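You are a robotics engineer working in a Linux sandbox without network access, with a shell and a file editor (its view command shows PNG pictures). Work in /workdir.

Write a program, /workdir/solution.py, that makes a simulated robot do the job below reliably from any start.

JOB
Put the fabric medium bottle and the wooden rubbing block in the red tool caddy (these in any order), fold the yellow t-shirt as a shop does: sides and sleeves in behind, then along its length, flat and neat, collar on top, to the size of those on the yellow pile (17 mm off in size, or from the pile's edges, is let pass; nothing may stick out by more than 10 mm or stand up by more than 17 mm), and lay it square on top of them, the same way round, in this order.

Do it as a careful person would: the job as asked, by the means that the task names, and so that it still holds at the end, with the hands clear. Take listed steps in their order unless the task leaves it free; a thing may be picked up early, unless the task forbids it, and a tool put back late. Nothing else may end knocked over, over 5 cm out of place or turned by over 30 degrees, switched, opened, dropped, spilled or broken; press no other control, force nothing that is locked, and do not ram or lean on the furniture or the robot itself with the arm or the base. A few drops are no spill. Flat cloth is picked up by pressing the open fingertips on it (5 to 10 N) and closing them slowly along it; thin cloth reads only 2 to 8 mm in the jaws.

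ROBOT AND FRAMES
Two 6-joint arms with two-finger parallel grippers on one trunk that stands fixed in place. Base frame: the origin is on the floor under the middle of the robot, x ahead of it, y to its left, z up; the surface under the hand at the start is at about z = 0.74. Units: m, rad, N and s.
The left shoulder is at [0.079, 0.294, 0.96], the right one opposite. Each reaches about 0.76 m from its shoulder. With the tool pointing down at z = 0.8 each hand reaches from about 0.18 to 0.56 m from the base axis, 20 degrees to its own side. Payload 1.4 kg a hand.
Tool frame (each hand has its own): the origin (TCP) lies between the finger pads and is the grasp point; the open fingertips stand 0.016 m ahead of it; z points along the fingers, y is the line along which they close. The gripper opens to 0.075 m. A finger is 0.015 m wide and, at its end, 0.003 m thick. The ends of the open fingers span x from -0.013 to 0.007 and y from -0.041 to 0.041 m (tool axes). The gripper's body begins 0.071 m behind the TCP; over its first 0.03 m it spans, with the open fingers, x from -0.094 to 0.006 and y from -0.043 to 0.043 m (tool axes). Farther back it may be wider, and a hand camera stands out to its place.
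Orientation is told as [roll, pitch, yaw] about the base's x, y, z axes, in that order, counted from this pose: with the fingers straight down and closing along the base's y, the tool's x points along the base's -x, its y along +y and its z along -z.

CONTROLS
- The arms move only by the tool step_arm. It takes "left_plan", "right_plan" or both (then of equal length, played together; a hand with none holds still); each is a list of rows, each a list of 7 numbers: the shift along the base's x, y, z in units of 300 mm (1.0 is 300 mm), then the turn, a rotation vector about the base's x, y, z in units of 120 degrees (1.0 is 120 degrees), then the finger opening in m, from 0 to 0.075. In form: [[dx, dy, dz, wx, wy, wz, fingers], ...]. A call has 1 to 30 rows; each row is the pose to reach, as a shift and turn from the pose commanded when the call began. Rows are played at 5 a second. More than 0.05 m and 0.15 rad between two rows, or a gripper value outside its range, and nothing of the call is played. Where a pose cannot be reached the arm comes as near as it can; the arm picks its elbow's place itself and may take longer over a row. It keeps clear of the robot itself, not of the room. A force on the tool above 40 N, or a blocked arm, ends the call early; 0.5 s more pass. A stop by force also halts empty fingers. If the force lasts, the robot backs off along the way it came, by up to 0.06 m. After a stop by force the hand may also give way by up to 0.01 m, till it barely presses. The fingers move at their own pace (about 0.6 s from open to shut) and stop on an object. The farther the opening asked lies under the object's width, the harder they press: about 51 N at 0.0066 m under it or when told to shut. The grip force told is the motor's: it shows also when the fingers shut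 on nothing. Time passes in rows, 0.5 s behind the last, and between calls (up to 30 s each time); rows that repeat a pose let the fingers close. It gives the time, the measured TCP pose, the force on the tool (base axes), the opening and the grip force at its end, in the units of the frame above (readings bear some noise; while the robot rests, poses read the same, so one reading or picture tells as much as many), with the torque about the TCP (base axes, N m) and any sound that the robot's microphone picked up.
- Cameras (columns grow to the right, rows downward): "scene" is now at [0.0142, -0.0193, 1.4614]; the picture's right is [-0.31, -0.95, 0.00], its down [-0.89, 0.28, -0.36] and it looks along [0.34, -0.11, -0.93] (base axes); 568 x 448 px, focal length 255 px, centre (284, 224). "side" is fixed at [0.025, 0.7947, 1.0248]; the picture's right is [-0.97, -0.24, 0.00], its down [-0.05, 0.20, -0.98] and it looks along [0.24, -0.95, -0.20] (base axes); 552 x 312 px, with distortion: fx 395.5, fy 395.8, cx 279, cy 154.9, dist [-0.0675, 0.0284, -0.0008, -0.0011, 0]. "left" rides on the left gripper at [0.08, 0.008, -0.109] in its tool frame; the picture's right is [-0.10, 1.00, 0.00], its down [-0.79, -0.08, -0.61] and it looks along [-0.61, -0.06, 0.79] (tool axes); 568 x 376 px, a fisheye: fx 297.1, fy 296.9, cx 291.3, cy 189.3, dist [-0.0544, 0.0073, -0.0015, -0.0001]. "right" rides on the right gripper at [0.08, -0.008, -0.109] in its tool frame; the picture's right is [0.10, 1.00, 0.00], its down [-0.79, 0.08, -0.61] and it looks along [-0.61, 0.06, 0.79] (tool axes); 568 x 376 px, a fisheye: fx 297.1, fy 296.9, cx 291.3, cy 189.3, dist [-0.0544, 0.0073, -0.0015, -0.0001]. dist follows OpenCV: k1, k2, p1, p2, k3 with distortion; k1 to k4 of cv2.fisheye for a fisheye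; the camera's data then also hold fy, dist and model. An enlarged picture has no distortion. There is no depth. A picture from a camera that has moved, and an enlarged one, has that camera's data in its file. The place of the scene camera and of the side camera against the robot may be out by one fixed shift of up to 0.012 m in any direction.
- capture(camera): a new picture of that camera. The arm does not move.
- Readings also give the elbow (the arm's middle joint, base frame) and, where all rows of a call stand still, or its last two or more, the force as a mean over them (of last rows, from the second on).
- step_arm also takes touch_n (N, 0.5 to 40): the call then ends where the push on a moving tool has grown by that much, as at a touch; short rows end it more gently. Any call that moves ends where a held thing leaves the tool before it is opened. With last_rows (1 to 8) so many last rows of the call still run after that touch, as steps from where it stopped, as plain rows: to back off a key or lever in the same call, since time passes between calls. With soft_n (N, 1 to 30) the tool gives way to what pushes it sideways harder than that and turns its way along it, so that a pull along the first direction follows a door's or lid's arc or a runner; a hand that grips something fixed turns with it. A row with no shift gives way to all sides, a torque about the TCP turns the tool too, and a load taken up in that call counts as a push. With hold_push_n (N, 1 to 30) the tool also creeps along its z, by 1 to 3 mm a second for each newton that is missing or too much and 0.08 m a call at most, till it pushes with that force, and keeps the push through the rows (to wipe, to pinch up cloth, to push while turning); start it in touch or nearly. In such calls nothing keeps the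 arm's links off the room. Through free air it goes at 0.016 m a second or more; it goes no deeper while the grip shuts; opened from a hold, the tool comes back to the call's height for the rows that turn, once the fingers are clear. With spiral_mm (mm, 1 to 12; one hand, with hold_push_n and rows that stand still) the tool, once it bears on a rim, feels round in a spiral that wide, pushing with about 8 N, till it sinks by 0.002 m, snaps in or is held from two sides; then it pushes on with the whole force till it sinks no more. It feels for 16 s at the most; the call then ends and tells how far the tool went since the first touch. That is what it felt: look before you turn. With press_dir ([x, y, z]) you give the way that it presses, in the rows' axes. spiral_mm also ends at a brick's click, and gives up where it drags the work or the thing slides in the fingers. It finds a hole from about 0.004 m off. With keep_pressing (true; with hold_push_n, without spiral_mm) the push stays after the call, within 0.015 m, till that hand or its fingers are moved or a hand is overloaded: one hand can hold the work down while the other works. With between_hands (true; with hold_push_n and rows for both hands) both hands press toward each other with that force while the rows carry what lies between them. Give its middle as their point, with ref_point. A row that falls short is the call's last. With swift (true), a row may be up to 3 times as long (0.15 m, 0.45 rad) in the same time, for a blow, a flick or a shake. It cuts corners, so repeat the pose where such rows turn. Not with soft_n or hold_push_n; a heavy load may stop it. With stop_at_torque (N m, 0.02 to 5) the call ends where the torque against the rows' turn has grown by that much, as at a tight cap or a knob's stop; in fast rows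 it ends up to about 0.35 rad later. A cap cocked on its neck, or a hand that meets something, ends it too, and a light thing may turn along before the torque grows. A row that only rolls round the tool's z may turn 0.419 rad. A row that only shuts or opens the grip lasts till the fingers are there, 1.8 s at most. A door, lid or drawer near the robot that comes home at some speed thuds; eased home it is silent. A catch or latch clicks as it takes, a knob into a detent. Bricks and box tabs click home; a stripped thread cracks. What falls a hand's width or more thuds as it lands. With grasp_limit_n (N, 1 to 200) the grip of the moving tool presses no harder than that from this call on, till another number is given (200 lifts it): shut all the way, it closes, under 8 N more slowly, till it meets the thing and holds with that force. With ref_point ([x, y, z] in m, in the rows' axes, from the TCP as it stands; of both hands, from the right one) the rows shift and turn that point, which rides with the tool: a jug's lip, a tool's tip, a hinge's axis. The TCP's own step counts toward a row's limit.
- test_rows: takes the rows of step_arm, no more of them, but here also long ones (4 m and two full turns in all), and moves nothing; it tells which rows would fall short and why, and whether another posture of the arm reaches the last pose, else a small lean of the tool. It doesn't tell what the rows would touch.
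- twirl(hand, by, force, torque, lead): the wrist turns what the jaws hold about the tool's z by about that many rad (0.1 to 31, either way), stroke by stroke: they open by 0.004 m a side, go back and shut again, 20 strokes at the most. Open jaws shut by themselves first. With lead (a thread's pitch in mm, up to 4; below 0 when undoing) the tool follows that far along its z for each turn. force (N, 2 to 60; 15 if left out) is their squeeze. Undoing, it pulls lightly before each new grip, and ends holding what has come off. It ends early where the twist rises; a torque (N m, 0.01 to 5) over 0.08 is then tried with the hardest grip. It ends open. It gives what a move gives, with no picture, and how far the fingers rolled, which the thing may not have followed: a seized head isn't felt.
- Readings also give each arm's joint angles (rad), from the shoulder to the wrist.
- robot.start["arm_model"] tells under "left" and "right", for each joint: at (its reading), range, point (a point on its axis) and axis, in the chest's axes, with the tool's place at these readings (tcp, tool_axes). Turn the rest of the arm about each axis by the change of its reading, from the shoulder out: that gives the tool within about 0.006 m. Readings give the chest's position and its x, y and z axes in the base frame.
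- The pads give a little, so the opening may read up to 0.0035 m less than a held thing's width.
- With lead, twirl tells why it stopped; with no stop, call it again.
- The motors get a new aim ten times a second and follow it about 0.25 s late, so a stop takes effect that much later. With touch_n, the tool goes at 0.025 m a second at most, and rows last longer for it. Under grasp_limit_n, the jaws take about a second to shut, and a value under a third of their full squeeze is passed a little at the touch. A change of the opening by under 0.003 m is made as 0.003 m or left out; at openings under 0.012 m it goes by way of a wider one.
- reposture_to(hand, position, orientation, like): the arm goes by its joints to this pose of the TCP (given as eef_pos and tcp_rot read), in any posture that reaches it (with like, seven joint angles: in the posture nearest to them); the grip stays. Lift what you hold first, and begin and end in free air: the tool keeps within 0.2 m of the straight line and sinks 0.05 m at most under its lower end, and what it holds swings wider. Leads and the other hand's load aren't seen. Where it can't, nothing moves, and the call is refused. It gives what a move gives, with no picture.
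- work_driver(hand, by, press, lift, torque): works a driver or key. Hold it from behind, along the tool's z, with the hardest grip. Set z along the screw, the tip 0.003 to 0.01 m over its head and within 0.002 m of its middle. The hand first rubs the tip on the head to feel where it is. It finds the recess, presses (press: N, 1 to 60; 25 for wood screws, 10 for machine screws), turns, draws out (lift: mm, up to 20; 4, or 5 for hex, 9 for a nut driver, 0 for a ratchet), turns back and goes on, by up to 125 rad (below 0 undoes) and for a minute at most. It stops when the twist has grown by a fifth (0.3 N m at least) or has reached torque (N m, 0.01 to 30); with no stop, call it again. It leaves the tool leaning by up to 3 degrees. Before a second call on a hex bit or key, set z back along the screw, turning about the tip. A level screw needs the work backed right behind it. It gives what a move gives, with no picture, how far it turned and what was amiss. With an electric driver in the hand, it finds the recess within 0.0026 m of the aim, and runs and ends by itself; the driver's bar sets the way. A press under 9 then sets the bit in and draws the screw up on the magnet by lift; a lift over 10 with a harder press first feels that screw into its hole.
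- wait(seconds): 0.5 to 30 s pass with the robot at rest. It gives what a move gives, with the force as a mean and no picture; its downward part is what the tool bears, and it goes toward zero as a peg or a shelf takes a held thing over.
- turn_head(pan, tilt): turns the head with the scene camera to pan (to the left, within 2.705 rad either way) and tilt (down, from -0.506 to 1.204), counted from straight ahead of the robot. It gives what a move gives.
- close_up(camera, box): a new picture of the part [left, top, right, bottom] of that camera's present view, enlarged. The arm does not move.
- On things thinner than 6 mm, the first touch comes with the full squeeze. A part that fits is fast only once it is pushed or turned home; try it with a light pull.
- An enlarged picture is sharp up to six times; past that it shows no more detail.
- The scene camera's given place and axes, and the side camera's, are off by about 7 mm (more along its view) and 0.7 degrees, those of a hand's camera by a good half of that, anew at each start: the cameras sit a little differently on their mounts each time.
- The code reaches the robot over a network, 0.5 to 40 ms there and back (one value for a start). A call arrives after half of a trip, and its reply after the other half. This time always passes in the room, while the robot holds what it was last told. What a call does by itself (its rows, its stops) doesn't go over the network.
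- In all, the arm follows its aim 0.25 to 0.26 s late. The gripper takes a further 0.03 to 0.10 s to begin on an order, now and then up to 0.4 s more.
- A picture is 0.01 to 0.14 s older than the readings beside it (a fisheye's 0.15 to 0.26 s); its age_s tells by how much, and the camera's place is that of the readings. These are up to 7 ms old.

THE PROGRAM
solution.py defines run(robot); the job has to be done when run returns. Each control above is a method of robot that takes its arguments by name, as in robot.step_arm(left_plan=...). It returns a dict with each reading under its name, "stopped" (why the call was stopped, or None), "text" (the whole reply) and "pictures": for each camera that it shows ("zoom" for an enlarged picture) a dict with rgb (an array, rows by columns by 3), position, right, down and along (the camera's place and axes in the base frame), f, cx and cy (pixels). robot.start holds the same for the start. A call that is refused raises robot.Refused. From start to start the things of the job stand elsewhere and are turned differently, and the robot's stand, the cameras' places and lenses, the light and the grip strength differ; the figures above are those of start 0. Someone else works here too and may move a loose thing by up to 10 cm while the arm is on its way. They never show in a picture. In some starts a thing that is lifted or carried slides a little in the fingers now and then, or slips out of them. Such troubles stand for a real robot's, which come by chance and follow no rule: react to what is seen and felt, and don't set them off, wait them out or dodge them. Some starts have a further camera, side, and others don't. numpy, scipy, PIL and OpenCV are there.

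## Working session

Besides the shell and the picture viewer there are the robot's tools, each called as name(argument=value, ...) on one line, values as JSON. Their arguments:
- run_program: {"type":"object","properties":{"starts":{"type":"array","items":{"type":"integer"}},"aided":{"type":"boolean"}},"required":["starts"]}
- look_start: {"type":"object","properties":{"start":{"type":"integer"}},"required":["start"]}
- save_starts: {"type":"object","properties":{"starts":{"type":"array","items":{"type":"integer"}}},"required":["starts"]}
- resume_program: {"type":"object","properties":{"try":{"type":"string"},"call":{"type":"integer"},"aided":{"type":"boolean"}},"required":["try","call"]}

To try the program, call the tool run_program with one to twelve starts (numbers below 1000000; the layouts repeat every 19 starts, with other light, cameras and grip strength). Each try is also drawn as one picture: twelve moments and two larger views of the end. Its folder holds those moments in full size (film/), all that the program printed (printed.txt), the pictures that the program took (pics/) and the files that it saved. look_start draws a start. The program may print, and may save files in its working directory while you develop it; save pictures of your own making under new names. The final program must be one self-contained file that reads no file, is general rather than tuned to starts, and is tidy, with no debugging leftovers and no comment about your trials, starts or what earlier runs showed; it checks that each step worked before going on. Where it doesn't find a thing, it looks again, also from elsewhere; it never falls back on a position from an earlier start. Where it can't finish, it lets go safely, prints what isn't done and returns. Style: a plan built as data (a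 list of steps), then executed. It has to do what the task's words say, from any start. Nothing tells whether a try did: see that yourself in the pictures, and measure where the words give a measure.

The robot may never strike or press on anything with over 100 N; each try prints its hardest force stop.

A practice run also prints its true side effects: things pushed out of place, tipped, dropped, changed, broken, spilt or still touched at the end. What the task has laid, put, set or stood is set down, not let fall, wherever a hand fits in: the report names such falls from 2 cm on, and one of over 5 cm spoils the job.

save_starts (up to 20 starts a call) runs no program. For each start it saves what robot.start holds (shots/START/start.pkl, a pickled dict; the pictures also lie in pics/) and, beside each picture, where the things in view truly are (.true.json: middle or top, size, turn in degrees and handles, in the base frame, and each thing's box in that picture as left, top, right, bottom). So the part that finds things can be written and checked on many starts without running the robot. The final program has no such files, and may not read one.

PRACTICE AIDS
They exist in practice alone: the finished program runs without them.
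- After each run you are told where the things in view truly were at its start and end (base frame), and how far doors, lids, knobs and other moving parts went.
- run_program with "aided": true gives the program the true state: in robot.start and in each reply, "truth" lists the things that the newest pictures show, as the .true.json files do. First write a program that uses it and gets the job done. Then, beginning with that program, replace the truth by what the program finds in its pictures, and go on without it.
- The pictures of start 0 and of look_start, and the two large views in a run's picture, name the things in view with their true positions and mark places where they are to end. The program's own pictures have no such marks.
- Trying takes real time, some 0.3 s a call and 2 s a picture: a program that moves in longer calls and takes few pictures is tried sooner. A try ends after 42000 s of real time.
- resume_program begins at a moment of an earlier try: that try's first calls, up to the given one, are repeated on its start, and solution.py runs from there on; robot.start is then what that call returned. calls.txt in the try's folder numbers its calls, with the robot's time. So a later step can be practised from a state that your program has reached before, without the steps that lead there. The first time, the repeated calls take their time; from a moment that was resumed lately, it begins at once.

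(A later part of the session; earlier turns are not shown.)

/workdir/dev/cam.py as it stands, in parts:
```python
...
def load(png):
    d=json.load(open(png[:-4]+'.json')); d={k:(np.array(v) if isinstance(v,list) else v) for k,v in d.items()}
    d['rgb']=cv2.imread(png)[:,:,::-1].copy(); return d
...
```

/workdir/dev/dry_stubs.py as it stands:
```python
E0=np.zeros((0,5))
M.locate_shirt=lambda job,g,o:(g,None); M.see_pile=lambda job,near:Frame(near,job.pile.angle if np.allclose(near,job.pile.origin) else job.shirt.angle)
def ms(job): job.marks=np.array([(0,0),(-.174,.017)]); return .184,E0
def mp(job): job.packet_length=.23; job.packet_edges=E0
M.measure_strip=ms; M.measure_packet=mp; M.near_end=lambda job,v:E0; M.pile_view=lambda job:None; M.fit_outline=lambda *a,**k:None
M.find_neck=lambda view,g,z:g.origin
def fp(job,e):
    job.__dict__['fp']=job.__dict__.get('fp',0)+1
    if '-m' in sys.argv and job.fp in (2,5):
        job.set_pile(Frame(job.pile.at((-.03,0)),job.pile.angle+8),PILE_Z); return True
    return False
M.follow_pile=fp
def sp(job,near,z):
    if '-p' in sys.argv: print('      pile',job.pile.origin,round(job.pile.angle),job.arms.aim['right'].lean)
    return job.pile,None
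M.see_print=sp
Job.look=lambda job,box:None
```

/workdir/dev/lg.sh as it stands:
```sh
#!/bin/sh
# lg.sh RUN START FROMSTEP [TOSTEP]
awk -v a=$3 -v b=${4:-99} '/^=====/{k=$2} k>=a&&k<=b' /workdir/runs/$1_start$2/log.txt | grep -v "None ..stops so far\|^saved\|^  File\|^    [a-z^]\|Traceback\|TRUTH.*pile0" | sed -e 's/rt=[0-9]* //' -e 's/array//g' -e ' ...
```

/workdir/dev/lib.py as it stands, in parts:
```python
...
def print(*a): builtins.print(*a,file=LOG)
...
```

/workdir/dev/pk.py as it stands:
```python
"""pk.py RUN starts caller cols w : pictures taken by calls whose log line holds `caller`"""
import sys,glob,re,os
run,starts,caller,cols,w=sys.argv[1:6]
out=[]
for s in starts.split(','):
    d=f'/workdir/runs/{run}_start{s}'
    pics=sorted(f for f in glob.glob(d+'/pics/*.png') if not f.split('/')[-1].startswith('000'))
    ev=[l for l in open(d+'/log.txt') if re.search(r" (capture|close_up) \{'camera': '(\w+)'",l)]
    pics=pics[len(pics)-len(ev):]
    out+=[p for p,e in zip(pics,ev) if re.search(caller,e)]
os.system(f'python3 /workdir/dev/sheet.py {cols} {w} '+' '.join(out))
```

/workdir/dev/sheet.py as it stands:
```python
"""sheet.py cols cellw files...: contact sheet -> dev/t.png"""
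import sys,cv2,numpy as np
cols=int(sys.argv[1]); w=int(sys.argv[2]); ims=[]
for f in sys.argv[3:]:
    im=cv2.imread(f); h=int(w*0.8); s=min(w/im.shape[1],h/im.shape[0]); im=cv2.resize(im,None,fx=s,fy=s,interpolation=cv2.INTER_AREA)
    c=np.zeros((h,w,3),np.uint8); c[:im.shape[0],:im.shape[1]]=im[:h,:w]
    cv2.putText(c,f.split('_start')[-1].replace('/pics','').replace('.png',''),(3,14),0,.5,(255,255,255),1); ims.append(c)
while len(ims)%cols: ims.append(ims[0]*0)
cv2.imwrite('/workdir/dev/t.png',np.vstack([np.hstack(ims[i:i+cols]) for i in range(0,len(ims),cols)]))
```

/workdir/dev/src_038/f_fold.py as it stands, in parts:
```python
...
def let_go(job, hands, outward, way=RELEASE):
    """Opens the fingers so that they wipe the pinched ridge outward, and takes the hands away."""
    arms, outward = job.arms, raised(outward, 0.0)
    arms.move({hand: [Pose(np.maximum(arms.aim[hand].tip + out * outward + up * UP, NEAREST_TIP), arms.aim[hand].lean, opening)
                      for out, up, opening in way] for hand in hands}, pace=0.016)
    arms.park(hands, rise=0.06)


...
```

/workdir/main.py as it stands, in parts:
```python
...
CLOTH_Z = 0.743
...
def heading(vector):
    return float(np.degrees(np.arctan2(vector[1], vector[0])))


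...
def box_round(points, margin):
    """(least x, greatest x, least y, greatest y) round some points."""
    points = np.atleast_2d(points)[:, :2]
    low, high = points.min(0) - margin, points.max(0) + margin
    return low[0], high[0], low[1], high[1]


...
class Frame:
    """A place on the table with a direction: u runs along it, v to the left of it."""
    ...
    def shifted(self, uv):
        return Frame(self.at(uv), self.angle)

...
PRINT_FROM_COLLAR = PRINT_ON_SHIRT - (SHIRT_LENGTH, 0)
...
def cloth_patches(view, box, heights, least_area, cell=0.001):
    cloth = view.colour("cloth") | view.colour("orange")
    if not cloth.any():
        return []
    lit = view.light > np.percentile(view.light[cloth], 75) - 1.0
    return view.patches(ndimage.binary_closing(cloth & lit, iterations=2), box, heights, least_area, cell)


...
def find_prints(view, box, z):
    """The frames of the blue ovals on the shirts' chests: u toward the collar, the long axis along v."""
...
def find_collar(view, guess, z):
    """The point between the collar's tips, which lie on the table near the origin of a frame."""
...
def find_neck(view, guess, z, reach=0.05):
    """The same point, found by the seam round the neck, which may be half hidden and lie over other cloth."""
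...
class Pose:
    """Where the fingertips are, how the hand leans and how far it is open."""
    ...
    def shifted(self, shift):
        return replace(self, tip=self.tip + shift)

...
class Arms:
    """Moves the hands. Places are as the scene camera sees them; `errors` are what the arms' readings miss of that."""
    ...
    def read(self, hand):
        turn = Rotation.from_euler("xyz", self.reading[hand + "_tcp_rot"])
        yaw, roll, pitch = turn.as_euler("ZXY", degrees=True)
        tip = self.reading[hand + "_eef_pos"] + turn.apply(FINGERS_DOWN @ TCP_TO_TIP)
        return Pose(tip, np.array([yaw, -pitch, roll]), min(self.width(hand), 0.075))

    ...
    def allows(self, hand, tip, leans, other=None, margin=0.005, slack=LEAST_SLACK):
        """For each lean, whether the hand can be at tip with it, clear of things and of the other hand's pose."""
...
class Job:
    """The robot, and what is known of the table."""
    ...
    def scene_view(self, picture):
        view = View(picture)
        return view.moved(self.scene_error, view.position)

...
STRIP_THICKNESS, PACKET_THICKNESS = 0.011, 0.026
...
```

```bash
cd /workdir; cat dev/dry.py | head -80; ls dev | tr '\n' ' '; grep -n "17[3-6]" runs/038_start17/calls.txt | cut -c1-400 | head
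```

```text
"""kinematic dry run of the cloth steps with vision stubbed"""
import sys,pickle,time; sys.path[:0]=['/workdir/dev','/workdir']
import numpy as np, main as M
from main import *
np.set_printoptions(precision=3,suppress=True,linewidth=190)
XY=[(.193,-.14),(.243,-.19),(.293,-.29),(.193,-.19),(.343,-.14),(.193,-.19),(.243,-.14),(.293,-.19),(.293,-.24),(.343,-.19),(.243,-.19),(.243,-.24),(.193,-.24),(.343,-.14),(.293,-.29),(.243,-.24),(.293,-.14),(.193,-.24),(.193,-.09)]
P=[(.338,-.506,10),(.424,-.567,-5),(.425,-.682,3),(.321,-.572,14),(.444,-.469,-2),(.379,-.571,-4),(.395,-.537,-5),(.44,-.583,-4),(.416,-.618,8),(.498,-.587,1),(.368,-.542,-5),(.406,-.611,10),(.345,-.611,5),(.501,-.533,5),(.483,-.669,-10),(.394,-.614,-16),(.391,-.537,-1),(.324,-.644,5),(.404,-.485,-1)]
LAY={k:XY[k]+P[k] for k in range(19)}; LAY[98]=(.343,-.24,.51,-.64,8); LAY[99]=(.293,-.29,.49,-.69,-12)
V='-v' in sys.argv; Q='-q' in sys.argv
class Mock:
    class Refused(Exception): pass
    def __init__(s):
        s.start=pickle.load(open('/workdir/shots/0/start.pkl','rb')); s.st=dict(s.start,stopped=None,text=''); s.t=0; s.reset()
    def reset(s): s.stat=dict(slackL=9,slackR=9,gap=9,room=9,turn=0)
    def pose(s,h):
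        turn=Rotation.from_euler('xyz',s.st[h+'_tcp_rot']).as_matrix()@FINGERS_DOWN
        return np.array(s.st[h+'_eef_pos'])+turn@TCP_TO_TIP,turn
    def test_rows(s,**k): return {'text':'every row is in reach'}
    def reposture_to(s,hand,position,orientation,like):
        s.st[hand+'_eef_pos']=np.array(position); s.st[hand+'_tcp_rot']=np.array(orientation); s.cmd.pop(hand,None); return dict(s.st)
    cmd={}
    def step_arm(s,**kw):
        hs=[h for h in HANDS if h+'_plan' in kw]; base={h:(np.array(s.st[h+'_eef_pos'])-s.cmd.pop(h,0)*UP,Rotation.from_euler('xyz',s.st[h+'_tcp_rot'])) for h in hs}
        n=len(kw[hs[0]+'_plan'])
        for i in range(n):
            for h in hs:
                r=kw[h+'_plan'][i]; p=base[h][0]+np.array(r[:3])*.3; R=Rotation.from_rotvec(np.array(r[3:6])*np.radians(120))*base[h][1]
                prev=np.array(kw[h+'_plan'][i-1]) if i else np.zeros(7)
                assert np.linalg.norm(np.array(r[:3])-prev[:3])*.3<.05,(h,i)
                turn=(R*Rotation.from_euler('xyz',s.st[h+'_tcp_rot']).inv()).magnitude(); assert turn<.15,turn
                s.st[h+'_eef_pos']=p; s.st[h+'_tcp_rot']=R.as_euler('xyz'); s.st[h+'_width']=max(r[6],.003); s.st[h+'_wrist_force']=[0,0,12]
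                if 'hold_push_n' in kw: s.st[h+'_eef_pos']=p+((job.pile_top+.003 if action.__name__ in('fetch_pile',) else .7475)-s.pose(h)[0][2])*UP; s.cmd[h]=.006
            sh={h:arm_shape(h,s.pose(h)[0],s.pose(h)[1][None]) for h in HANDS}
            gap=(np.linalg.norm(sh['left'][0][0][:,None]-sh['right'][0][0],axis=2)-ARM_ROOM-ARM_ROOM[:,None]).min()
            room=min((np.linalg.norm((q:=sh[h][0][0][-len(PART_ROOM):])-np.clip(q,lo,hi),axis=1)-PART_ROOM).min() for h in HANDS for nm,(lo,hi) in [*job.arms.obstacles.items(),('p',PLATFORM)] if nm!='pile')
            if '-w' in sys.argv and room<-.004: print('      worst',action.__name__,min((round(float((r:=np.linalg.norm((q:=sh[h][0][0][-len(PART_ROOM):])-np.clip(q,lo,hi),axis=1)-PART_ROOM).min()),3),h,nm,int(r.argmin())) for h in HANDS for nm,(lo,hi) in [*job.arms.obstacles.items(),('p',PLATFORM)] if nm!='pile'),s.pose('left')[0])
            for k,v in dict(slackL=sh['left'][1][0],slackR=sh['right'][1][0],gap=gap,room=room).items(): s.stat[k]=min(s.stat[k],round(float(v),3))
            if V and (i%3==2 or i==n-1 or min(sh[h][1][0] for h in hs)<.005):
                job.arms.reading=s.st; print('   ',*[f"{h[0]} {job.arms.measured(h).tip} {job.arms.measured(h).lean.round()} {s.st[h+'_width']:.3f}" for h in hs],round(gap,3),round(room,3),[round(float(sh[h][1][0]),3) for h in hs])
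        s.t+=n*.2+.5; return dict(s.st)
M.print=lambda *a:None
exec(open('/workdir/dev/dry_stubs.py').read())
for k in [int(a) for a in sys.argv[1:] if a[0]!='-'] or LAY:
    x0,yc,px,py,pa=LAY[k]; m=Mock(); job=Job(m); job.arms.park(rise=0)
    job.shirt=Frame(np.array([x0,yc]),0.); job.table_edge=x0-.045; job.pile_home=Frame(np.array([px,py]),pa); job.set_pile(job.pile_home,PILE_Z)
    job.arms.obstacles['wall']=((-1,-2,0),(2,yc-.542,2)); job.avoid('caddy',np.array([x0+.155,yc+.385])+CORNERS*CADDY_SIZE,.78)
    job.avoid('bottle',np.array([x0+.105,yc+.393])+CORNERS*.024,.844)
    job.sight=lambda *a:None; job.hook=lambda *a:None
    print('==',k,LAY[k])
    for name,action,*a in PLAN[3:]:
        m.reset(); t0=m.t; c0=time.process_time()
        if V: print(name)
        try: action(job,*a)
        except Trouble as e: print('  TROUBLE',name,e); break
        st=m.stat
        if not Q or min(st['slackL'],st['slackR'])<.012 or st['gap']<-.005 or st['room']<-.003:
            print(f'  {action.__name__:15s} t={m.t-t0:.0f} cpu={time.process_time()-c0:.1f}',m.stat,*([job.pile.origin,round(job.pile.angle)] if 'pile' in action.__name__ else [job.arms.aim[h].tip for h in HANDS]+[job.arms.aim[h].lean.round() for h in HANDS] if 'take' in action.__name__ else []))
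__pycache__ an1.py an10.py an11.py an12.py an13.py an14.py an15.py an16.py an17.py an2.py an20.py an21.py an22.py an23.py an24.py an25.py an3.py an30.py an31.py an32.py an33.py an4.py an40.py an41.py an42.py an43.py an44.py an45.py an5.py an50.py an51.py an52.py an6.py an60.py an61.py an62.py an63.py an64.py an7.py an70.py an71.py an72.py an73.py an74.py an75.py an76.py an8.py an80.py an9.py build.sh cal.pkl cam.py dry.py dry_stubs.py ed.py errs.pkl fin.py final.py grid.py harness.py hk.py kin.py kin0.py kv.py lg.sh lib.py m_a.png m_b.png main_018.py main_021.py mock.py mont.py om.py pk.py rt.py see.py sheet.py sol019.py sol025.py sol027.py sol028.py sol031.py sol032.py sol034.py sol035.py sol036.py sol037.py sol038.py src_021 src_026 src_027 src_031 src_033 src_034 src_035 src_036 src_037 src_038 src_old t.png t1.png t_print.py tr.py zo.py 140:140 173.3 s step_arm
141:141 174.5 s step_arm
142:142 175.7 s step_arm
143:143 176.9 s step_arm
173:173 215.2 s test_rows
174:174 216.1 s step_arm
175:175 217.2 s step_arm
176:176 218.3 s step_arm
```

```bash
cd /workdir; cat > dev/an90.py <<'E'
import sys,pickle; sys.path[:0]=['/workdir/dev','/workdir']
import numpy as np, main as M
from main import *
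class R: start=pickle.load(open('/workdir/shots/0/start.pkl','rb'))
a=Arms(R)
xs=np.arange(.18,.66,.005)
for y in(-.03,-.087):
  print('y',y)
  for pitch in(32,38,44,50):
    row=[]
    for yaw in(-98,-92,-86,-80,-74,-68):
        far=[x for x in xs if a.allows('left',np.array([x,y,.748]),[(yaw,pitch,r) for r in(-4,0,4)]).all()]
        near=[x for x in xs if a.allows('left',np.array([x,y,.79]),[(yaw,pitch,0)]).all()]
        oth=[d for d in np.arange(.06,.2,.005) if a.allows('left',np.array([.5,y,.76]),[(yaw,pitch,0)],other=Pose(np.array([.5,y-d,.76]),np.array([78,36,0]),.04),margin=.01,slack=.001).all()]
        row.append(f"{yaw}: {min(near,default=0):.3f}-{max(far,default=0):.3f} d{min(oth,default=0):.3f}")
    print('  p',pitch,' | '.join(row))
for y in(-.15,-.207):
    print('R',y,[(yaw,round(max([x for x in xs if a.allows('right',np.array([x,y,.748]),[(yaw,36,r) for r in(-4,0,4)]).all()],default=0),3)) for yaw in(90,84,78,72)])
E
python3 dev/an90.py; cat dev/dry_stubs.py
```

```text
y -0.03
  p 32 -98: 0.190-0.490 d0.090 | -92: 0.200-0.500 d0.095 | -86: 0.215-0.510 d0.100 | -80: 0.230-0.520 d0.105 | -74: 0.245-0.535 d0.110 | -68: 0.260-0.540 d0.110
  p 38 -98: 0.190-0.500 d0.080 | -92: 0.205-0.515 d0.085 | -86: 0.220-0.530 d0.090 | -80: 0.235-0.540 d0.095 | -74: 0.250-0.555 d0.095 | -68: 0.260-0.565 d0.100
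  p 44 -98: 0.190-0.510 d0.065 | -92: 0.205-0.525 d0.070 | -86: 0.220-0.545 d0.075 | -80: 0.235-0.560 d0.080 | -74: 0.250-0.575 d0.085 | -68: 0.265-0.585 d0.090
  p 50 -98: 0.190-0.000 d0.060 | -92: 0.205-0.000 d0.060 | -86: 0.220-0.000 d0.060 | -80: 0.235-0.000 d0.065 | -74: 0.250-0.000 d0.070 | -68: 0.265-0.000 d0.075
y -0.087
  p 32 -98: 0.190-0.455 d0.000 | -92: 0.200-0.465 d0.095 | -86: 0.215-0.480 d0.100 | -80: 0.230-0.490 d0.105 | -74: 0.245-0.500 d0.110 | -68: 0.260-0.510 d0.110
  p 38 -98: 0.190-0.470 d0.080 | -92: 0.205-0.485 d0.085 | -86: 0.220-0.500 d0.090 | -80: 0.235-0.510 d0.095 | -74: 0.250-0.525 d0.095 | -68: 0.260-0.535 d0.100
  p 44 -98: 0.190-0.485 d0.065 | -92: 0.205-0.500 d0.070 | -86: 0.220-0.520 d0.075 | -80: 0.235-0.535 d0.080 | -74: 0.250-0.545 d0.085 | -68: 0.265-0.560 d0.090
  p 50 -98: 0.190-0.000 d0.060 | -92: 0.205-0.000 d0.060 | -86: 0.220-0.000 d0.060 | -80: 0.235-0.000 d0.065 | -74: 0.250-0.000 d0.070 | -68: 0.265-0.000 d0.075
R -0.15 [(90, np.float64(0.555)), (84, np.float64(0.57)), (78, np.float64(0.585)), (72, np.float64(0.595))]
R -0.207 [(90, np.float64(0.555)), (84, np.float64(0.57)), (78, np.float64(0.58)), (72, np.float64(0.595))]
E0=np.zeros((0,5))
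M.locate_shirt=lambda job,g,o:(g,None); M.see_pile=lambda job,near:Frame(near,job.pile.angle if np.allclose(near,job.pile.origin) else job.shirt.angle)
def ms(job): job.marks=np.array([(0,0),(-.174,.017)]); return .184,E0
def mp(job): job.packet_length=.23; job.packet_edges=E0
M.measure_strip=ms; M.measure_packet=mp; M.near_end=lambda job,v:E0; M.pile_view=lambda job:None; M.fit_outline=lambda *a,**k:None
M.find_neck=lambda view,g,z:g.origin
def fp(job,e):
    job.__dict__['fp']=job.__dict__.get('fp',0)+1
    if '-m' in sys.argv and job.fp in (2,5):
        job.set_pile(Frame(job.pile.at((-.03,0)),job.pile.angle+8),PILE_Z); return True
    return False
M.follow_pile=fp
def sp(job,near,z):
    if '-p' in sys.argv: print('      pile',job.pile.origin,round(job.pile.angle),job.arms.aim['right'].lean)
    return job.pile,None
M.see_print=sp
Job.look=lambda job,box:None
```

```bash
cd /workdir; cat dev/an80.py | head -40; cat dev/lib.py | head -40; grep -h "TRUTH pushed yellow" runs/038_start14/log.txt | head -1; cat runs/038_start40/printed.txt | head; ls runs/038_start14/pics | head -5
```

```text
import sys,pickle; sys.path[:0]=['/workdir/dev','/workdir']
import main as M
from main import *
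np.set_printoptions(precision=3,suppress=True,linewidth=190)
for rs in sys.argv[1:]:
    st=pickle.load(open(f'/workdir/runs/{rs}/state4.pkl','rb')); job=M.Job.__new__(M.Job); job.__dict__.update(st); arms=job.arms
    print('==',rs,{h:(arms.aim[h].tip,arms.aim[h].lean.round()) for h in HANDS}, 'elbows',arms.reading['left_elbow'],arms.reading['right_elbow'])
    class Stop(Exception): pass
    def carry(job,ways,pace):
        rows=arms._route(ways,pace,.005)
        for k,row in enumerate(rows):
            sh={h:arm_shape(h,arms.as_read(h,row[h]).tip,attitude([row[h].lean]))[0][0] for h in HANDS}
            g=np.linalg.norm(sh['left'][:,None]-sh['right'],axis=2)-ARM_ROOM-ARM_ROOM[:,None]; i,j=np.unravel_index(g.argmin(),g.shape)
            if g.min()<.02: print(k,row['left'].tip,row['left'].lean.round(),row['right'].tip,row['right'].lean.round(),'gap',round(g.min(),3),i,j,sh['left'][i],sh['right'][j])
        arms.aim.update(rows[-1]); print('--')
    M.carry_cloth=carry
    def stop(*a,**k): raise Stop
    arms.settle=stop
    try: M.fold_sides(job)
    except Stop: pass
import numpy as np, time, os, re, builtins
from scipy.spatial.transform import Rotation as Rot
from kin import ik, rot, DOWN
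from cam import project
np.set_printoptions(precision=4,suppress=True,linewidth=150)
D=np.radians
SIDES=('left','right')
LOG=open('log.txt','a',buffering=1)
def print(*a): builtins.print(*a,file=LOG)
START=int(re.findall(r'start(\d+)',os.getcwd())[0]) if 'start' in os.getcwd() else -1
TIP=np.array([-0.003,0,0.016])
class Bot:
    """poses are (fingertip point, rotation, opening)"""
    def __init__(s,robot):
        s.r=robot; s.last=robot.start
        s.cmd={h:s.pose(h) for h in SIDES}
        s.w={h:min(0.075,s.last[h+'_width']) for h in SIDES}
        s.t0=time.time(); s.T={}; s.note(robot.start)
    def note(s,r):
        for t in r.get('truth') or []:
            n=t['name']
            if 'folded' in n: n='pile' if t['centre'][2]>0.76 else 'pile0'
            s.T[n]=t
    def pose(s,h):
        R=Rot.from_euler('xyz',s.last[h+'_tcp_rot']).as_matrix()@DOWN
        return np.array(s.last[h+'_eef_pos'])+R@TIP,R
    def rows(s,h,path):
        p0,R0=s.cmd[h]
        return [list((p-R@TIP-p0+R0@TIP)/0.3)+list(Rot.from_matrix(R@R0.T).as_rotvec()/D(120))+[float(w)] for p,R,w in path]
    def say(s,tag,hs=SIDES):
        l=s.last
        for h in hs:
            p,R=s.pose(h)
            print(f"{tag} t={l['clock']} rt={time.time()-s.t0:.0f} {h[0]} p={p} e={np.round((p-s.cmd[h][0])*1000).astype(int)} re={np.round(np.degrees(Rot.from_matrix(R@s.cmd[h][1].T).as_rotvec()),1)} F={l[h+'_wrist_force']} w={l[h+'_width']} g={l[h+'_gripper_force']}")
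    def play(s,paths,tag='',**kw):
        n=len(next(iter(paths.values())))
        k=-(-n//30); size=-(-n//k)
        for i in range(0,n,size):
            part={h:p[i:i+size] for h,p in paths.items()}
            s.last=s.r.step_arm(**{h+'_plan':s.rows(h,p) for h,p in part.items()},**kw)
TRUTH pushed yellow t-shirt {'centre': [0.581, -0.155, 0.753], 'corners': [[0.487, -0.249, 0.749], [0.692, -0.255, 0.754], [0.702, -0.063, 0.742], [0.514, -0.049, 0.747]], 'top_z': 0.778, 'own_corners': [[0.564, -0.138, 0.742], [0.575, -0.231, 0.741], [0.611, -0.129, 0.75], [0.631, -0.197, 0.749]], 'lies_open': 0.3, 'neck': [0.705, -0.17, 0.742]}
FAILED at 10 Refused('557 is not a number from 0 to 552')
000_left.json
000_left.png
000_right.json
000_right.png
000_scene.json
```

```bash
cd /workdir; grep -h "^TRUTH.*yellow" runs/03[678]_*/log.txt | sed -E "s/TRUTH (\S+).*'lies_open': ([0-9.]+).*/\1 \2/" | sort | uniq -c | awk '{printf "%s:%s(%s) ",$2,$3,$1}'; echo
cat > dev/shots.py <<'E'
"""helper: (run dir, picture file, caller, job state before, next truth) for logged pictures"""
import sys,glob,re,os,json,pickle,ast
sys.path[:0]=['/workdir/dev','/workdir']
import numpy as np, main as M
from PIL import Image
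M.print=lambda *a:None
def load(p):
    d=json.load(open(p[:-4]+'.json')); d['rgb']=np.array(Image.open(p).convert('RGB')); return d
def shots(d,caller):
    pics=sorted(f for f in glob.glob(d+'/pics/*.png') if not f.split('/')[-1].startswith('000'))
    L=open(d+'/log.txt').read().split('\n'); ev=[i for i,l in enumerate(L) if re.search(r" (capture|close_up) \{'camera': '(\w+)'",l)]
    pics=pics[len(pics)-len(ev):]
    for p,i in zip(pics,ev):
        if re.search(caller,L[i]):
            step=max(int(l.split()[1]) for l in L[:i] if l.startswith('====='))
            yield p,step,L,i
def truth(L,i,name='yellow t-shirt',back=False):
    for l in (L[:i][::-1] if back else L[i:]):
        if l.startswith('TRUTH') and f' {name} '+'{' in l: return ast.literal_eval(l[l.index('{'):])
def job(d,k):
    j=M.Job.__new__(M.Job); j.__dict__.update(pickle.load(open(f'{d}/state{k}.pkl','rb'))); return j
E
cat > dev/an91.py <<'E'
from shots import *
from main import *
np.set_printoptions(precision=0,suppress=True,linewidth=200)
for d in sorted(glob.glob('/workdir/runs/03[678]_*')):
    if not os.path.exists(d+'/state6.pkl'): continue
    j=job(d,6); n=0; marks=None
    for p,step,L,i in shots(d,'see_folded'):
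        view=j.scene_view(load(p)); strip=step==6; first=step==7 and n==1; n+=1
        t=truth(L,i,back=strip or first)
        c=np.array(t['corners']); c=c[np.argsort(c[:,0])]; ang=heading(c[2:,:2].mean(0)-c[:2,:2].mean(0))
        th=STRIP_THICKNESS if strip else PACKET_THICKNESS
        box=box_round(c,.06); pts=cloth_patches(view,box,[CLOTH_Z+.4*th],.02)
        if not pts: continue
        oval=next(find_prints(view,box_round(pts[0],0),CLOTH_Z+th),None)
        if oval is None: print('no oval',p); continue
        g=Frame(oval.origin,-4).shifted(-PRINT_FROM_COLLAR)
        old=find_collar(view,oval.shifted(-PRINT_FROM_COLLAR),CLOTH_Z+.003)
        nk=find_neck(view,g,CLOTH_Z+.008)
        new=find_collar(view,Frame(nk,heading(nk-oval.origin)+5.6),CLOTH_Z+.003) if nk is not None else old*np.nan
        nk=nk if nk is not None else old*np.nan
        T=np.array(t['neck'][:2]); H=lambda q:heading(q-oval.origin)+5.6
        print(d[-11:],step,'true ang %4.0f'%ang,'oval %4.0f'%oval.angle,'old',(old-T)*1000,'%4.0f'%H(old),'neck',(nk-T)*1000,'%4.0f'%H(nk),'new',(new-T)*1000,'%4.0f'%H(new))
E
cd dev && python3 an91.py
```

```text
(last:0.24(1) (last:0.27(7) (last:0.28(19) (last:0.29(12) (last:0.3(15) (last:0.31(6) (last:0.32(3) (last:0.49(2) (last:0.5(2) (last:0.51(3) (last:0.52(1) (last:0.53(4) (last:0.54(2) (last:0.56(2) (last:0.57(1) (last:0.87(1) (last:0.88(3) (last:0.89(2) (last:0.93(3) (last:0.94(6) (last:0.95(5) (last:0.96(4) (last:0.98(2) (last:0.99(2) (last:1.0(62) TRUTH:yellow(1) TRUTH:yellow(1) TRUTH:yellow(1) TRUTH:yellow(1) TRUTH:yellow(1) TRUTH:yellow(1) TRUTH:yellow(1) TRUTH:yellow(1) TRUTH:yellow(1) TRUTH:yellow(1) TRUTH:yellow(1) TRUTH:yellow(1) climb:0.14(1) climb:0.15(1) climb:0.16(1) climb:0.18(1) climb:0.19(1) climb:0.2(1) climb:0.21(2) climb:0.22(2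) climb:0.23(3) climb:0.24(2) climb:0.25(1) climb:0.26(1) done:0.24(1) done:0.27(2) done:0.28(3) done:0.29(1) done:0.3(2) done:0.31(2) folded:0.27(2) folded:0.28(4) folded:0.29(4) folded:0.3(5) folded:0.31(1) folded:0.32(1) home:0.24(1) home:0.25(1) home:0.26(1) home:0.27(7) home:0.28(9) home:0.29(3) home:0.3(2) home:0.31(5) over:0.22(1) over:0.23(1) over:0.24(6) over:0.25(9) over:0.26(5) over:0.27(5) over:0.28(4) over:0.29(1) pushed:0.27(1) pushed:0.28(7) pushed:0.29(6) pushed:0.3(8) pushed:0.31(2) pushed:0.32(2) strip:0.49(2) strip:0.5(2) strip:0.51(3) strip:0.52(1) strip:0.53(4) strip:0.54(2) strip:0.56(2) strip:0.57(1) top:0.26(4) top:0.27(4) top:0.28(5) top:0.29(2) top:0.3(2) 
```

```bash
cd /workdir/dev; sed -i 's/^from main import \*/from main import *\nfrom builtins import print/' an91.py; python3 an91.py
```

```text
036_start10 6 true ang   -5 oval   -3 old [ 9. -5.]   -3 neck [10. -3.]   -3 new [ 8. -6.]   -4
036_start10 7 true ang   -0 oval   -2 old [12. -5.]   -2 neck [11. -5.]   -2 new [12. -6.]   -2
036_start10 7 true ang    1 oval   -4 old [ 9. -5.]   -1 neck [10. -5.]   -1 new [ 9. -5.]   -1
036_start28 6 true ang   -5 oval   -1 old [10. -0.]   -2 neck [13.  4.]   -0 new [10. -1.]   -2
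036_start28 7 true ang   -7 oval   -9 old [13. -2.]   -8 neck [13.  2.]   -6 new [13. -4.]   -8
036_start28 7 true ang   -1 oval    2 old [10.  1.]   -1 neck [11.  3.]   -1 new [10. -2.]   -2
/036_start4 6 true ang   -5 oval   -4 old [ 7. -8.]   -5 neck [10. -1.]   -3 new [ 7. -7.]   -5
/036_start4 7 true ang   -9 oval   -5 old [11. -8.]   -8 neck [ 8. -7.]   -7 new [ 10. -10.]   -8
/036_start4 7 true ang   13 oval   24 old [ 7. -3.]   15 neck [ 5. -8.]   13 new [ 7. -3.]   15
036_start40 6 true ang   -7 oval   -4 old [16. -9.]   -5 neck [17. -7.]   -5 new [16. -9.]   -5
036_start40 7 true ang   -7 oval   -3 old [18. -7.]   -5 neck [17. -5.]   -5 new [19. -7.]   -5
036_start40 7 true ang    2 oval    4 old [17. -5.]    4 neck [15. -6.]    3 new [16. -4.]    4
/036_start7 6 true ang   -4 oval   -4 old [ 8. -7.]   -3 neck [10. -5.]   -2 new [ 7. -7.]   -3
/036_start7 7 true ang   -6 oval   -8 old [11. -8.]   -8 neck [10. -7.]   -8 new [ 10. -10.]   -9
/036_start7 7 true ang    1 oval   -1 old [ 8. -7.]   -1 neck [ 7. -6.]   -1 new [ 8. -8.]   -1
037_start12 6 true ang   -5 oval   -5 old [ 5. -3.]   -4 neck [ 2. -2.]   -4 new [ 6. -2.]   -3
037_start12 7 true ang   -2 oval   -2 old [ 7. -2.]   -4 neck [ 6. -2.]   -4 new [ 7. -2.]   -4
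037_start12 7 true ang    0 oval    1 old [ 5. -1.]   -1 neck [ 5. -2.]   -2 new [ 5. -4.]   -2
037_start14 6 true ang   -4 oval   -2 old [14.  7.]   -5 neck [14.  7.]   -5 new [14.  7.]   -5
037_start14 7 true ang   -0 oval   -3 old [18.  8.]   -3 neck [14. 10.]   -3 new [18.  8.]   -3
037_start14 7 true ang   47 oval   46 old [11. 17.]   46 neck [nan nan]  nan new [nan nan]  nan
037_start14 7 true ang   45 oval   43 old [14. 16.]   43 neck [nan nan]  nan new [nan nan]  nan
037_start14 7 true ang   44 oval   40 old [14. 16.]   43 neck [nan nan]  nan new [nan nan]  nan
037_start17 6 true ang   -4 oval   -4 old [10. 10.]   -4 neck [12. 12.]   -3 new [10. 10.]   -4
037_start17 7 true ang   -3 oval   -2 old [14.  9.]   -4 neck [14. 10.]   -3 new [13.  9.]   -4
037_start17 7 true ang   -4 oval   -2 old [11. 11.]   -4 neck [12. 12.]   -3 new [11. 11.]   -4
/037_start4 6 true ang   -6 oval   -7 old [ 8. -7.]   -5 neck [10. -3.]   -4 new [ 8. -7.]   -5
/037_start4 7 true ang   -8 oval   -8 old [12. -8.]   -7 neck [11. -6.]   -6 new [12. -9.]   -7
/037_start4 7 true ang   -3 oval   -2 old [10. -7.]   -3 neck [10. -3.]   -1 new [10. -7.]   -3
037_start40 6 true ang   -5 oval  -13 old [14. -2.]   -9 neck [15.  0.]   -8 new [14. -2.]   -9
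037_start40 7 true ang  -11 oval  -18 old [16. -2.]  -11 neck [15.  1.]  -11 new [16. -2.]  -11
037_start40 7 true ang   -6 oval  -19 old [ -1. -37.]  -19 neck [12.  1.]   -5 new [15. -2.]   -5
037_start40 7 true ang   -1 oval  -10 old [15. -2.]   -1 neck [13.  1.]    1 new [16. -1.]   -0
/037_start9 6 true ang   -4 oval   -4 old [13. -9.]   -5 neck [11. -1.]   -3 new [13. -8.]   -5
/037_start9 7 true ang   -7 oval   -4 old [13. -8.]   -5 neck [10. -5.]   -4 new [13. -8.]   -5
/037_start9 7 true ang   -5 oval    2 old [11. -6.]   -3 neck [ 8. -6.]   -3 new [11. -7.]   -3
038_start12 6 true ang   -3 oval   -7 old [  3. -11.]   -6 neck [ 4. -8.]   -5 new [  3. -12.]   -7
038_start12 7 true ang   -5 oval   -2 old [  6. -10.]   -6 neck [ 5. -8.]   -5 new [  6. -10.]   -6
038_start12 7 true ang   -3 oval    0 old [ 5. -7.]   -1 neck [ 3. -9.]   -2 new [  4. -10.]   -2
038_start14 6 true ang   -5 oval  -12 old [17.  2.]   -9 neck [19.  6.]   -7 new [17.  3.]   -8
038_start14 7 true ang   -3 oval  -14 old [21.  2.]   -8 neck [19.  4.]   -8 new [21.  2.]   -8
038_start14 7 true ang   -3 oval  -22 old [  1. -49.]  -27 neck [17.  4.]   -7 new [18.  1.]   -8
038_start14 7 true ang   11 oval    5 old [18.  6.]    8 neck [15.  3.]    7 new [18.  5.]    7
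038_start14 7 true ang    8 oval   -8 old [ 11. -50.]  -16 neck [15.  4.]    3 new [18.  6.]    4
038_start17 6 true ang   -6 oval   -6 old [10. 11.]   -6 neck [11. 14.]   -5 new [10. 10.]   -6
038_start17 7 true ang   -6 oval   -7 old [14.  9.]   -8 neck [13. 12.]   -7 new [14.  9.]   -8
038_start17 7 true ang   -7 oval  -12 old [11.  9.]   -8 neck [10. 12.]   -7 new [10.  9.]   -8
/038_start4 6 true ang   -5 oval   -4 old [ 8. -5.]   -5 neck [ 9. -2.]   -4 new [ 8. -6.]   -5
/038_start4 7 true ang  -10 oval   -6 old [ 11. -10.]   -9 neck [ 9. -9.]   -9 new [ 11. -11.]  -10
/038_start4 7 true ang  -11 oval   -1 old [ 9. -9.]  -10 neck [ 7. -8.]  -10 new [ 9. -9.]  -10
/038_start4 7 true ang  -13 oval   -3 old [ 9. -8.]  -12 neck [ 8. -6.]  -12 new [ 9. -8.]  -12
/038_start4 7 true ang  -15 oval   -2 old [ 9. -7.]  -13 neck [ 7. -6.]  -13 new [ 9. -8.]  -13
038_start40 6 true ang   -8 oval   -3 old [16. -6.]   -5 neck [15. -5.]   -5 new [17. -6.]   -5
038_start40 7 true ang   -8 oval    1 old [15. -3.]   -9 neck [13. -2.]  -10 new [15. -6.]  -10
038_start40 7 true ang   -2 oval   11 old [ 4. 32.]   10 neck [12. -3.]   -4 new [17. -5.]   -4
038_start40 7 true ang   -4 oval    7 old [17. -4.]   -6 neck [13. -3.]   -6 new [17. -4.]   -6
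038_start40 7 true ang   -4 oval   10 old [ 5. 33.]    9 neck [13. -3.]   -4 new [17. -6.]   -5
/038_start9 6 true ang   -4 oval   -5 old [ 9. -5.]   -4 neck [10. -5.]   -4 new [ 9. -6.]   -4
/038_start9 7 true ang   -5 oval   -9 old [12. -7.]   -6 neck [10. -5.]   -6 new [12. -7.]   -6
/038_start9 7 true ang   -3 oval   -5 old [10. -7.]   -4 neck [10. -6.]   -4 new [10. -8.]   -4
```

```bash
cd /workdir; for s in 14 40 17 12; do echo $s $(grep -c "let_go.*take_hem\|move<let_go" runs/038_start$s/log.txt); done; python3 dev/pk.py 038 14,40 'locate_shirt' 4 470
```

```text
14 5
40 7
17 6
12 6
```

View /workdir/dev/t.png

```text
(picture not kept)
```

```bash
cd /workdir; for s in 14 40; do W=170 dev/lg.sh 038 $s 3 5 | grep -v "reposture\|close_up\|HOOK\|wait\|TRUTH\|capture\|touch_down\|approach\|park\|register\|press_on" | sed 's/rt=[0-9]* //; s/ g=.*//; s/t=[0-9.]* //'; done
```

```text
===== 3 take the shirt by the hem
misses {'left': ([0.0024, 0.0012, 0. ])}
#75 grip<pinch n=1 L p=[ 0.4351 -0.1536 0.7482] e=[ 5 -2 6] lean=[-6 32 0] F=[1.2, -3.5, 8.4] w=0.0037
#77 move<carry_cloth n=4 L p=[ 0.3926 -0.0912 0.7486] e=[-2 5 -8] lean=[-6 30 -9] F=[4.2, -5.9, -4.3] w=0.0037
#79 move<let_go n=3 L p=[ 0.3966 -0.0816 0.7827] e=[ 2 -1 -3] lean=[ -6 31 -11] F=[3.0, -6.0, -2.4] w=0.0236
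misses {'left': ([0.0006, 0.0021, 0. ])}
#93 grip<pinch n=1 L p=[ 0.2826 -0.131 0.743 ] e=[-1 1 6] lean=[ 0 -1 3] F=[4.7, -5.9, 8.3] w=0.0028
#95 move<carry_cloth n=3 L p=[ 0.2731 -0.1202 0.7474] e=[-1 7 -4] lean=[ 1 0 -11] F=[4.2, -7.4, -2.8] w=0.0028
errors {'left': ([ 4.3, 9.2, -6.5, -0.4, -0.6, -0.5, -2.9, 0.5, 2.3]), 'right': ([-2.6, -1.5, 1.3, -0.3, -0.1, -0.2, -1.4, -1. , 1. ])}
===== 4 take the shirt by the shoulder
misses {'right': ([ 0.0024, -0.0018, 0. ])}
#105 grip<pinch n=1 R p=[ 0.6474 -0.1254 0.7473] e=[6 2 6] lean=[-6 32 -2] F=[-12.6, -4.7, 9.2] w=0.0047
errors {'left': ([ 4.3, 9.2, -6.5, -0.4, -0.6, -0.5, -2.9, 0.5, 2.3]), 'right': ([-3.1, 1.2, -0.4, -0.3, -0.2, -0.3, -1.7, -0.8, 1.2])}
===== 5 fold the sides and sleeves in behind
#107 move<carry_cloth n=20 L p=[0.3136 0.0124 1.1049] e=[14 0 1] lean=[ -4 18 -17] F=[0.9, 3.7, -7.5] w=0.0028
#107 move<carry_cloth n=20 R p=[ 0.6759 -0.0162 1.0847] e=[ -6 5 -19] lean=[-3 71 16] F=[-4.7, -1.5, -2.0] w=0.0047
#109 move<carry_cloth n=20 L p=[ 0.2794 -0.2794 0.9216] e=[5 3 1] lean=[ 7 -18 -50] F=[0.1, -0.4, 3.5] w=0.0028
#109 move<carry_cloth n=20 R p=[ 0.6538 -0.3329 0.9188] e=[-1 -2 -2] lean=[-11 34 3] F=[-7.7, 0.0, -1.2] w=0.0043
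#111 move<carry_cloth n=24 L p=[ 0.2985 -0.0487 0.7529] e=[ 4 1 -2] lean=[ -3 0 -29] F=[4.6, -3.9, -3.3] w=0.0028
#111 move<carry_cloth n=24 R p=[ 0.6719 -0.0841 0.7541] e=[-5 -1 -1] lean=[-9 42 5] F=[-2.5, -1.7, 5.4] w=0.0047
#113 move<let_go n=3 L p=[ 0.2994 -0.0357 0.7841] e=[ 4 -2 -1] lean=[ -4 0 -30] F=[3.3, -4.8, -2.9] w=0.0236
#113 move<let_go n=3 R p=[ 0.6779 -0.0662 0.778 ] e=[ 0 1 -7] lean=[-10 44 6] F=[12.0, 4.8, -4.2] w=0.0245
errors {'left': ([ 4.3, 9.2, -6.5, -0.4, -0.6, -0.5, -2.9, 0.5, 2.3]), 'right': ([-3.1, 1.2, -0.4, -0.3, -0.2, -0.3, -1.7, -0.8, 1.2])}
===== 3 take the shirt by the hem
misses {'left': ([0.0058, 0.0016, 0. ])}
#76 grip<pinch n=1 L p=[ 0.4346 -0.1612 0.748 ] e=[ 6 -7 6] lean=[-6 34 -4] F=[2.3, -3.9, 7.7] w=0.0042
#78 move<carry_cloth n=4 L p=[ 0.3936 -0.102 0.75 ] e=[ 0 2 -6] lean=[-6 32 -8] F=[3.7, -6.4, -2.6] w=0.0038
#80 move<let_go n=3 L p=[ 0.398 -0.0942 0.7814] e=[ 4 -6 -5] lean=[ -6 33 -11] F=[3.7, -6.2, -3.2] w=0.0239
misses {'left': ([-0.0027, -0.0003, 0. ])}
#94 grip<pinch n=1 L p=[ 0.2898 -0.1403 0.7429] e=[-1 0 6] lean=[-1 -1 -1] F=[2.7, -5.4, 7.6] w=0.0029
#96 move<carry_cloth n=2 L p=[ 0.2624 -0.1215 0.749 ] e=[-1 5 -2] lean=[ -1 0 -12] F=[5.1, -6.8, -3.0] w=0.0018
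errors {'left': ([ 1.8, -9.4, -7.5, 0.5, -0.3, -0.6, -0.5, -3. , 1.5]), 'right': ([ 7.8, -4.4, -0.3, -0.1, 0.1, 0.2, 2. , -0.1, 1.3])}
===== 4 take the shirt by the shoulder
misses {'right': ([0.0032, 0.0016, 0. ])}
#107 grip<pinch n=1 R p=[ 0.6352 -0.1302 0.7484] e=[4 4 6] lean=[-4 32 1] F=[3.5, 1.9, 9.5] w=0.0034
errors {'left': ([ 1.8, -9.4, -7.5, 0.5, -0.3, -0.6, -0.5, -3. , 1.5]), 'right': ([11.5, 1.1, -1. , -0.4, -0.1, -0. , 2. , 0.4, 0.8])}
===== 5 fold the sides and sleeves in behind
#109 move<carry_cloth n=24 L p=[0.3041 0.0131 1.1022] e=[ 6 1 -2] lean=[ -4 17 -17] F=[0.9, -1.5, -2.1] w=0.0018
#109 move<carry_cloth n=24 R p=[ 0.6778 -0.0178 1.0899] e=[ -3 4 -14] lean=[-2 75 14] F=[8.8, 5.1, 2.2] w=0.0034
 ! None ['the left forearm leant on something, up to 11 N']
#111 move<carry_cloth n=23 L p=[ 0.2747 -0.2741 0.9174] e=[ 3 8 -4] lean=[ 7 -23 -49] F=[0.2, 0.2, 2.1] w=0.0018
#111 move<carry_cloth n=23 R p=[ 0.6487 -0.3272 0.9184] e=[-5 4 -3] lean=[-9 36 0] F=[-0.7, 0.3, 1.5] w=0.0034
#113 move<carry_cloth n=24 L p=[ 0.2957 -0.046 0.7528] e=[ 3 4 -2] lean=[ -4 0 -29] F=[5.3, -4.3, -3.1] w=0.0018
#113 move<carry_cloth n=24 R p=[ 0.6737 -0.0811 0.7559] e=[-2 2 1] lean=[-7 42 5] F=[-5.8, -2.6, 4.3] w=0.0034
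#114 settle<fold_sides n=1 L p=[ 0.2945 -0.0481 0.7534] e=[ 2 5 -2] lean=[ -4 0 -29] F=[-1.0, 1.4, -0.1] w=0.0018
#116 move<let_go n=3 L p=[ 0.2966 -0.0372 0.7832] e=[ 3 0 -2] lean=[ -5 1 -30] F=[-0.2, -2.3, -3.9] w=0.0238
#116 move<let_go n=3 R p=[ 0.6744 -0.0689 0.7776] e=[-3 -1 -7] lean=[-8 44 8] F=[11.4, 5.1, -2.0] w=0.0244
errors {'left': ([ 1.8, -9.4, -7.5, 0.5, -0.3, -0.6, -0.5, -3. , 1.5]), 'right': ([11.5, 1.1, -1. , -0.4, -0.1, -0. , 2. , 0.4, 0.8])}
```

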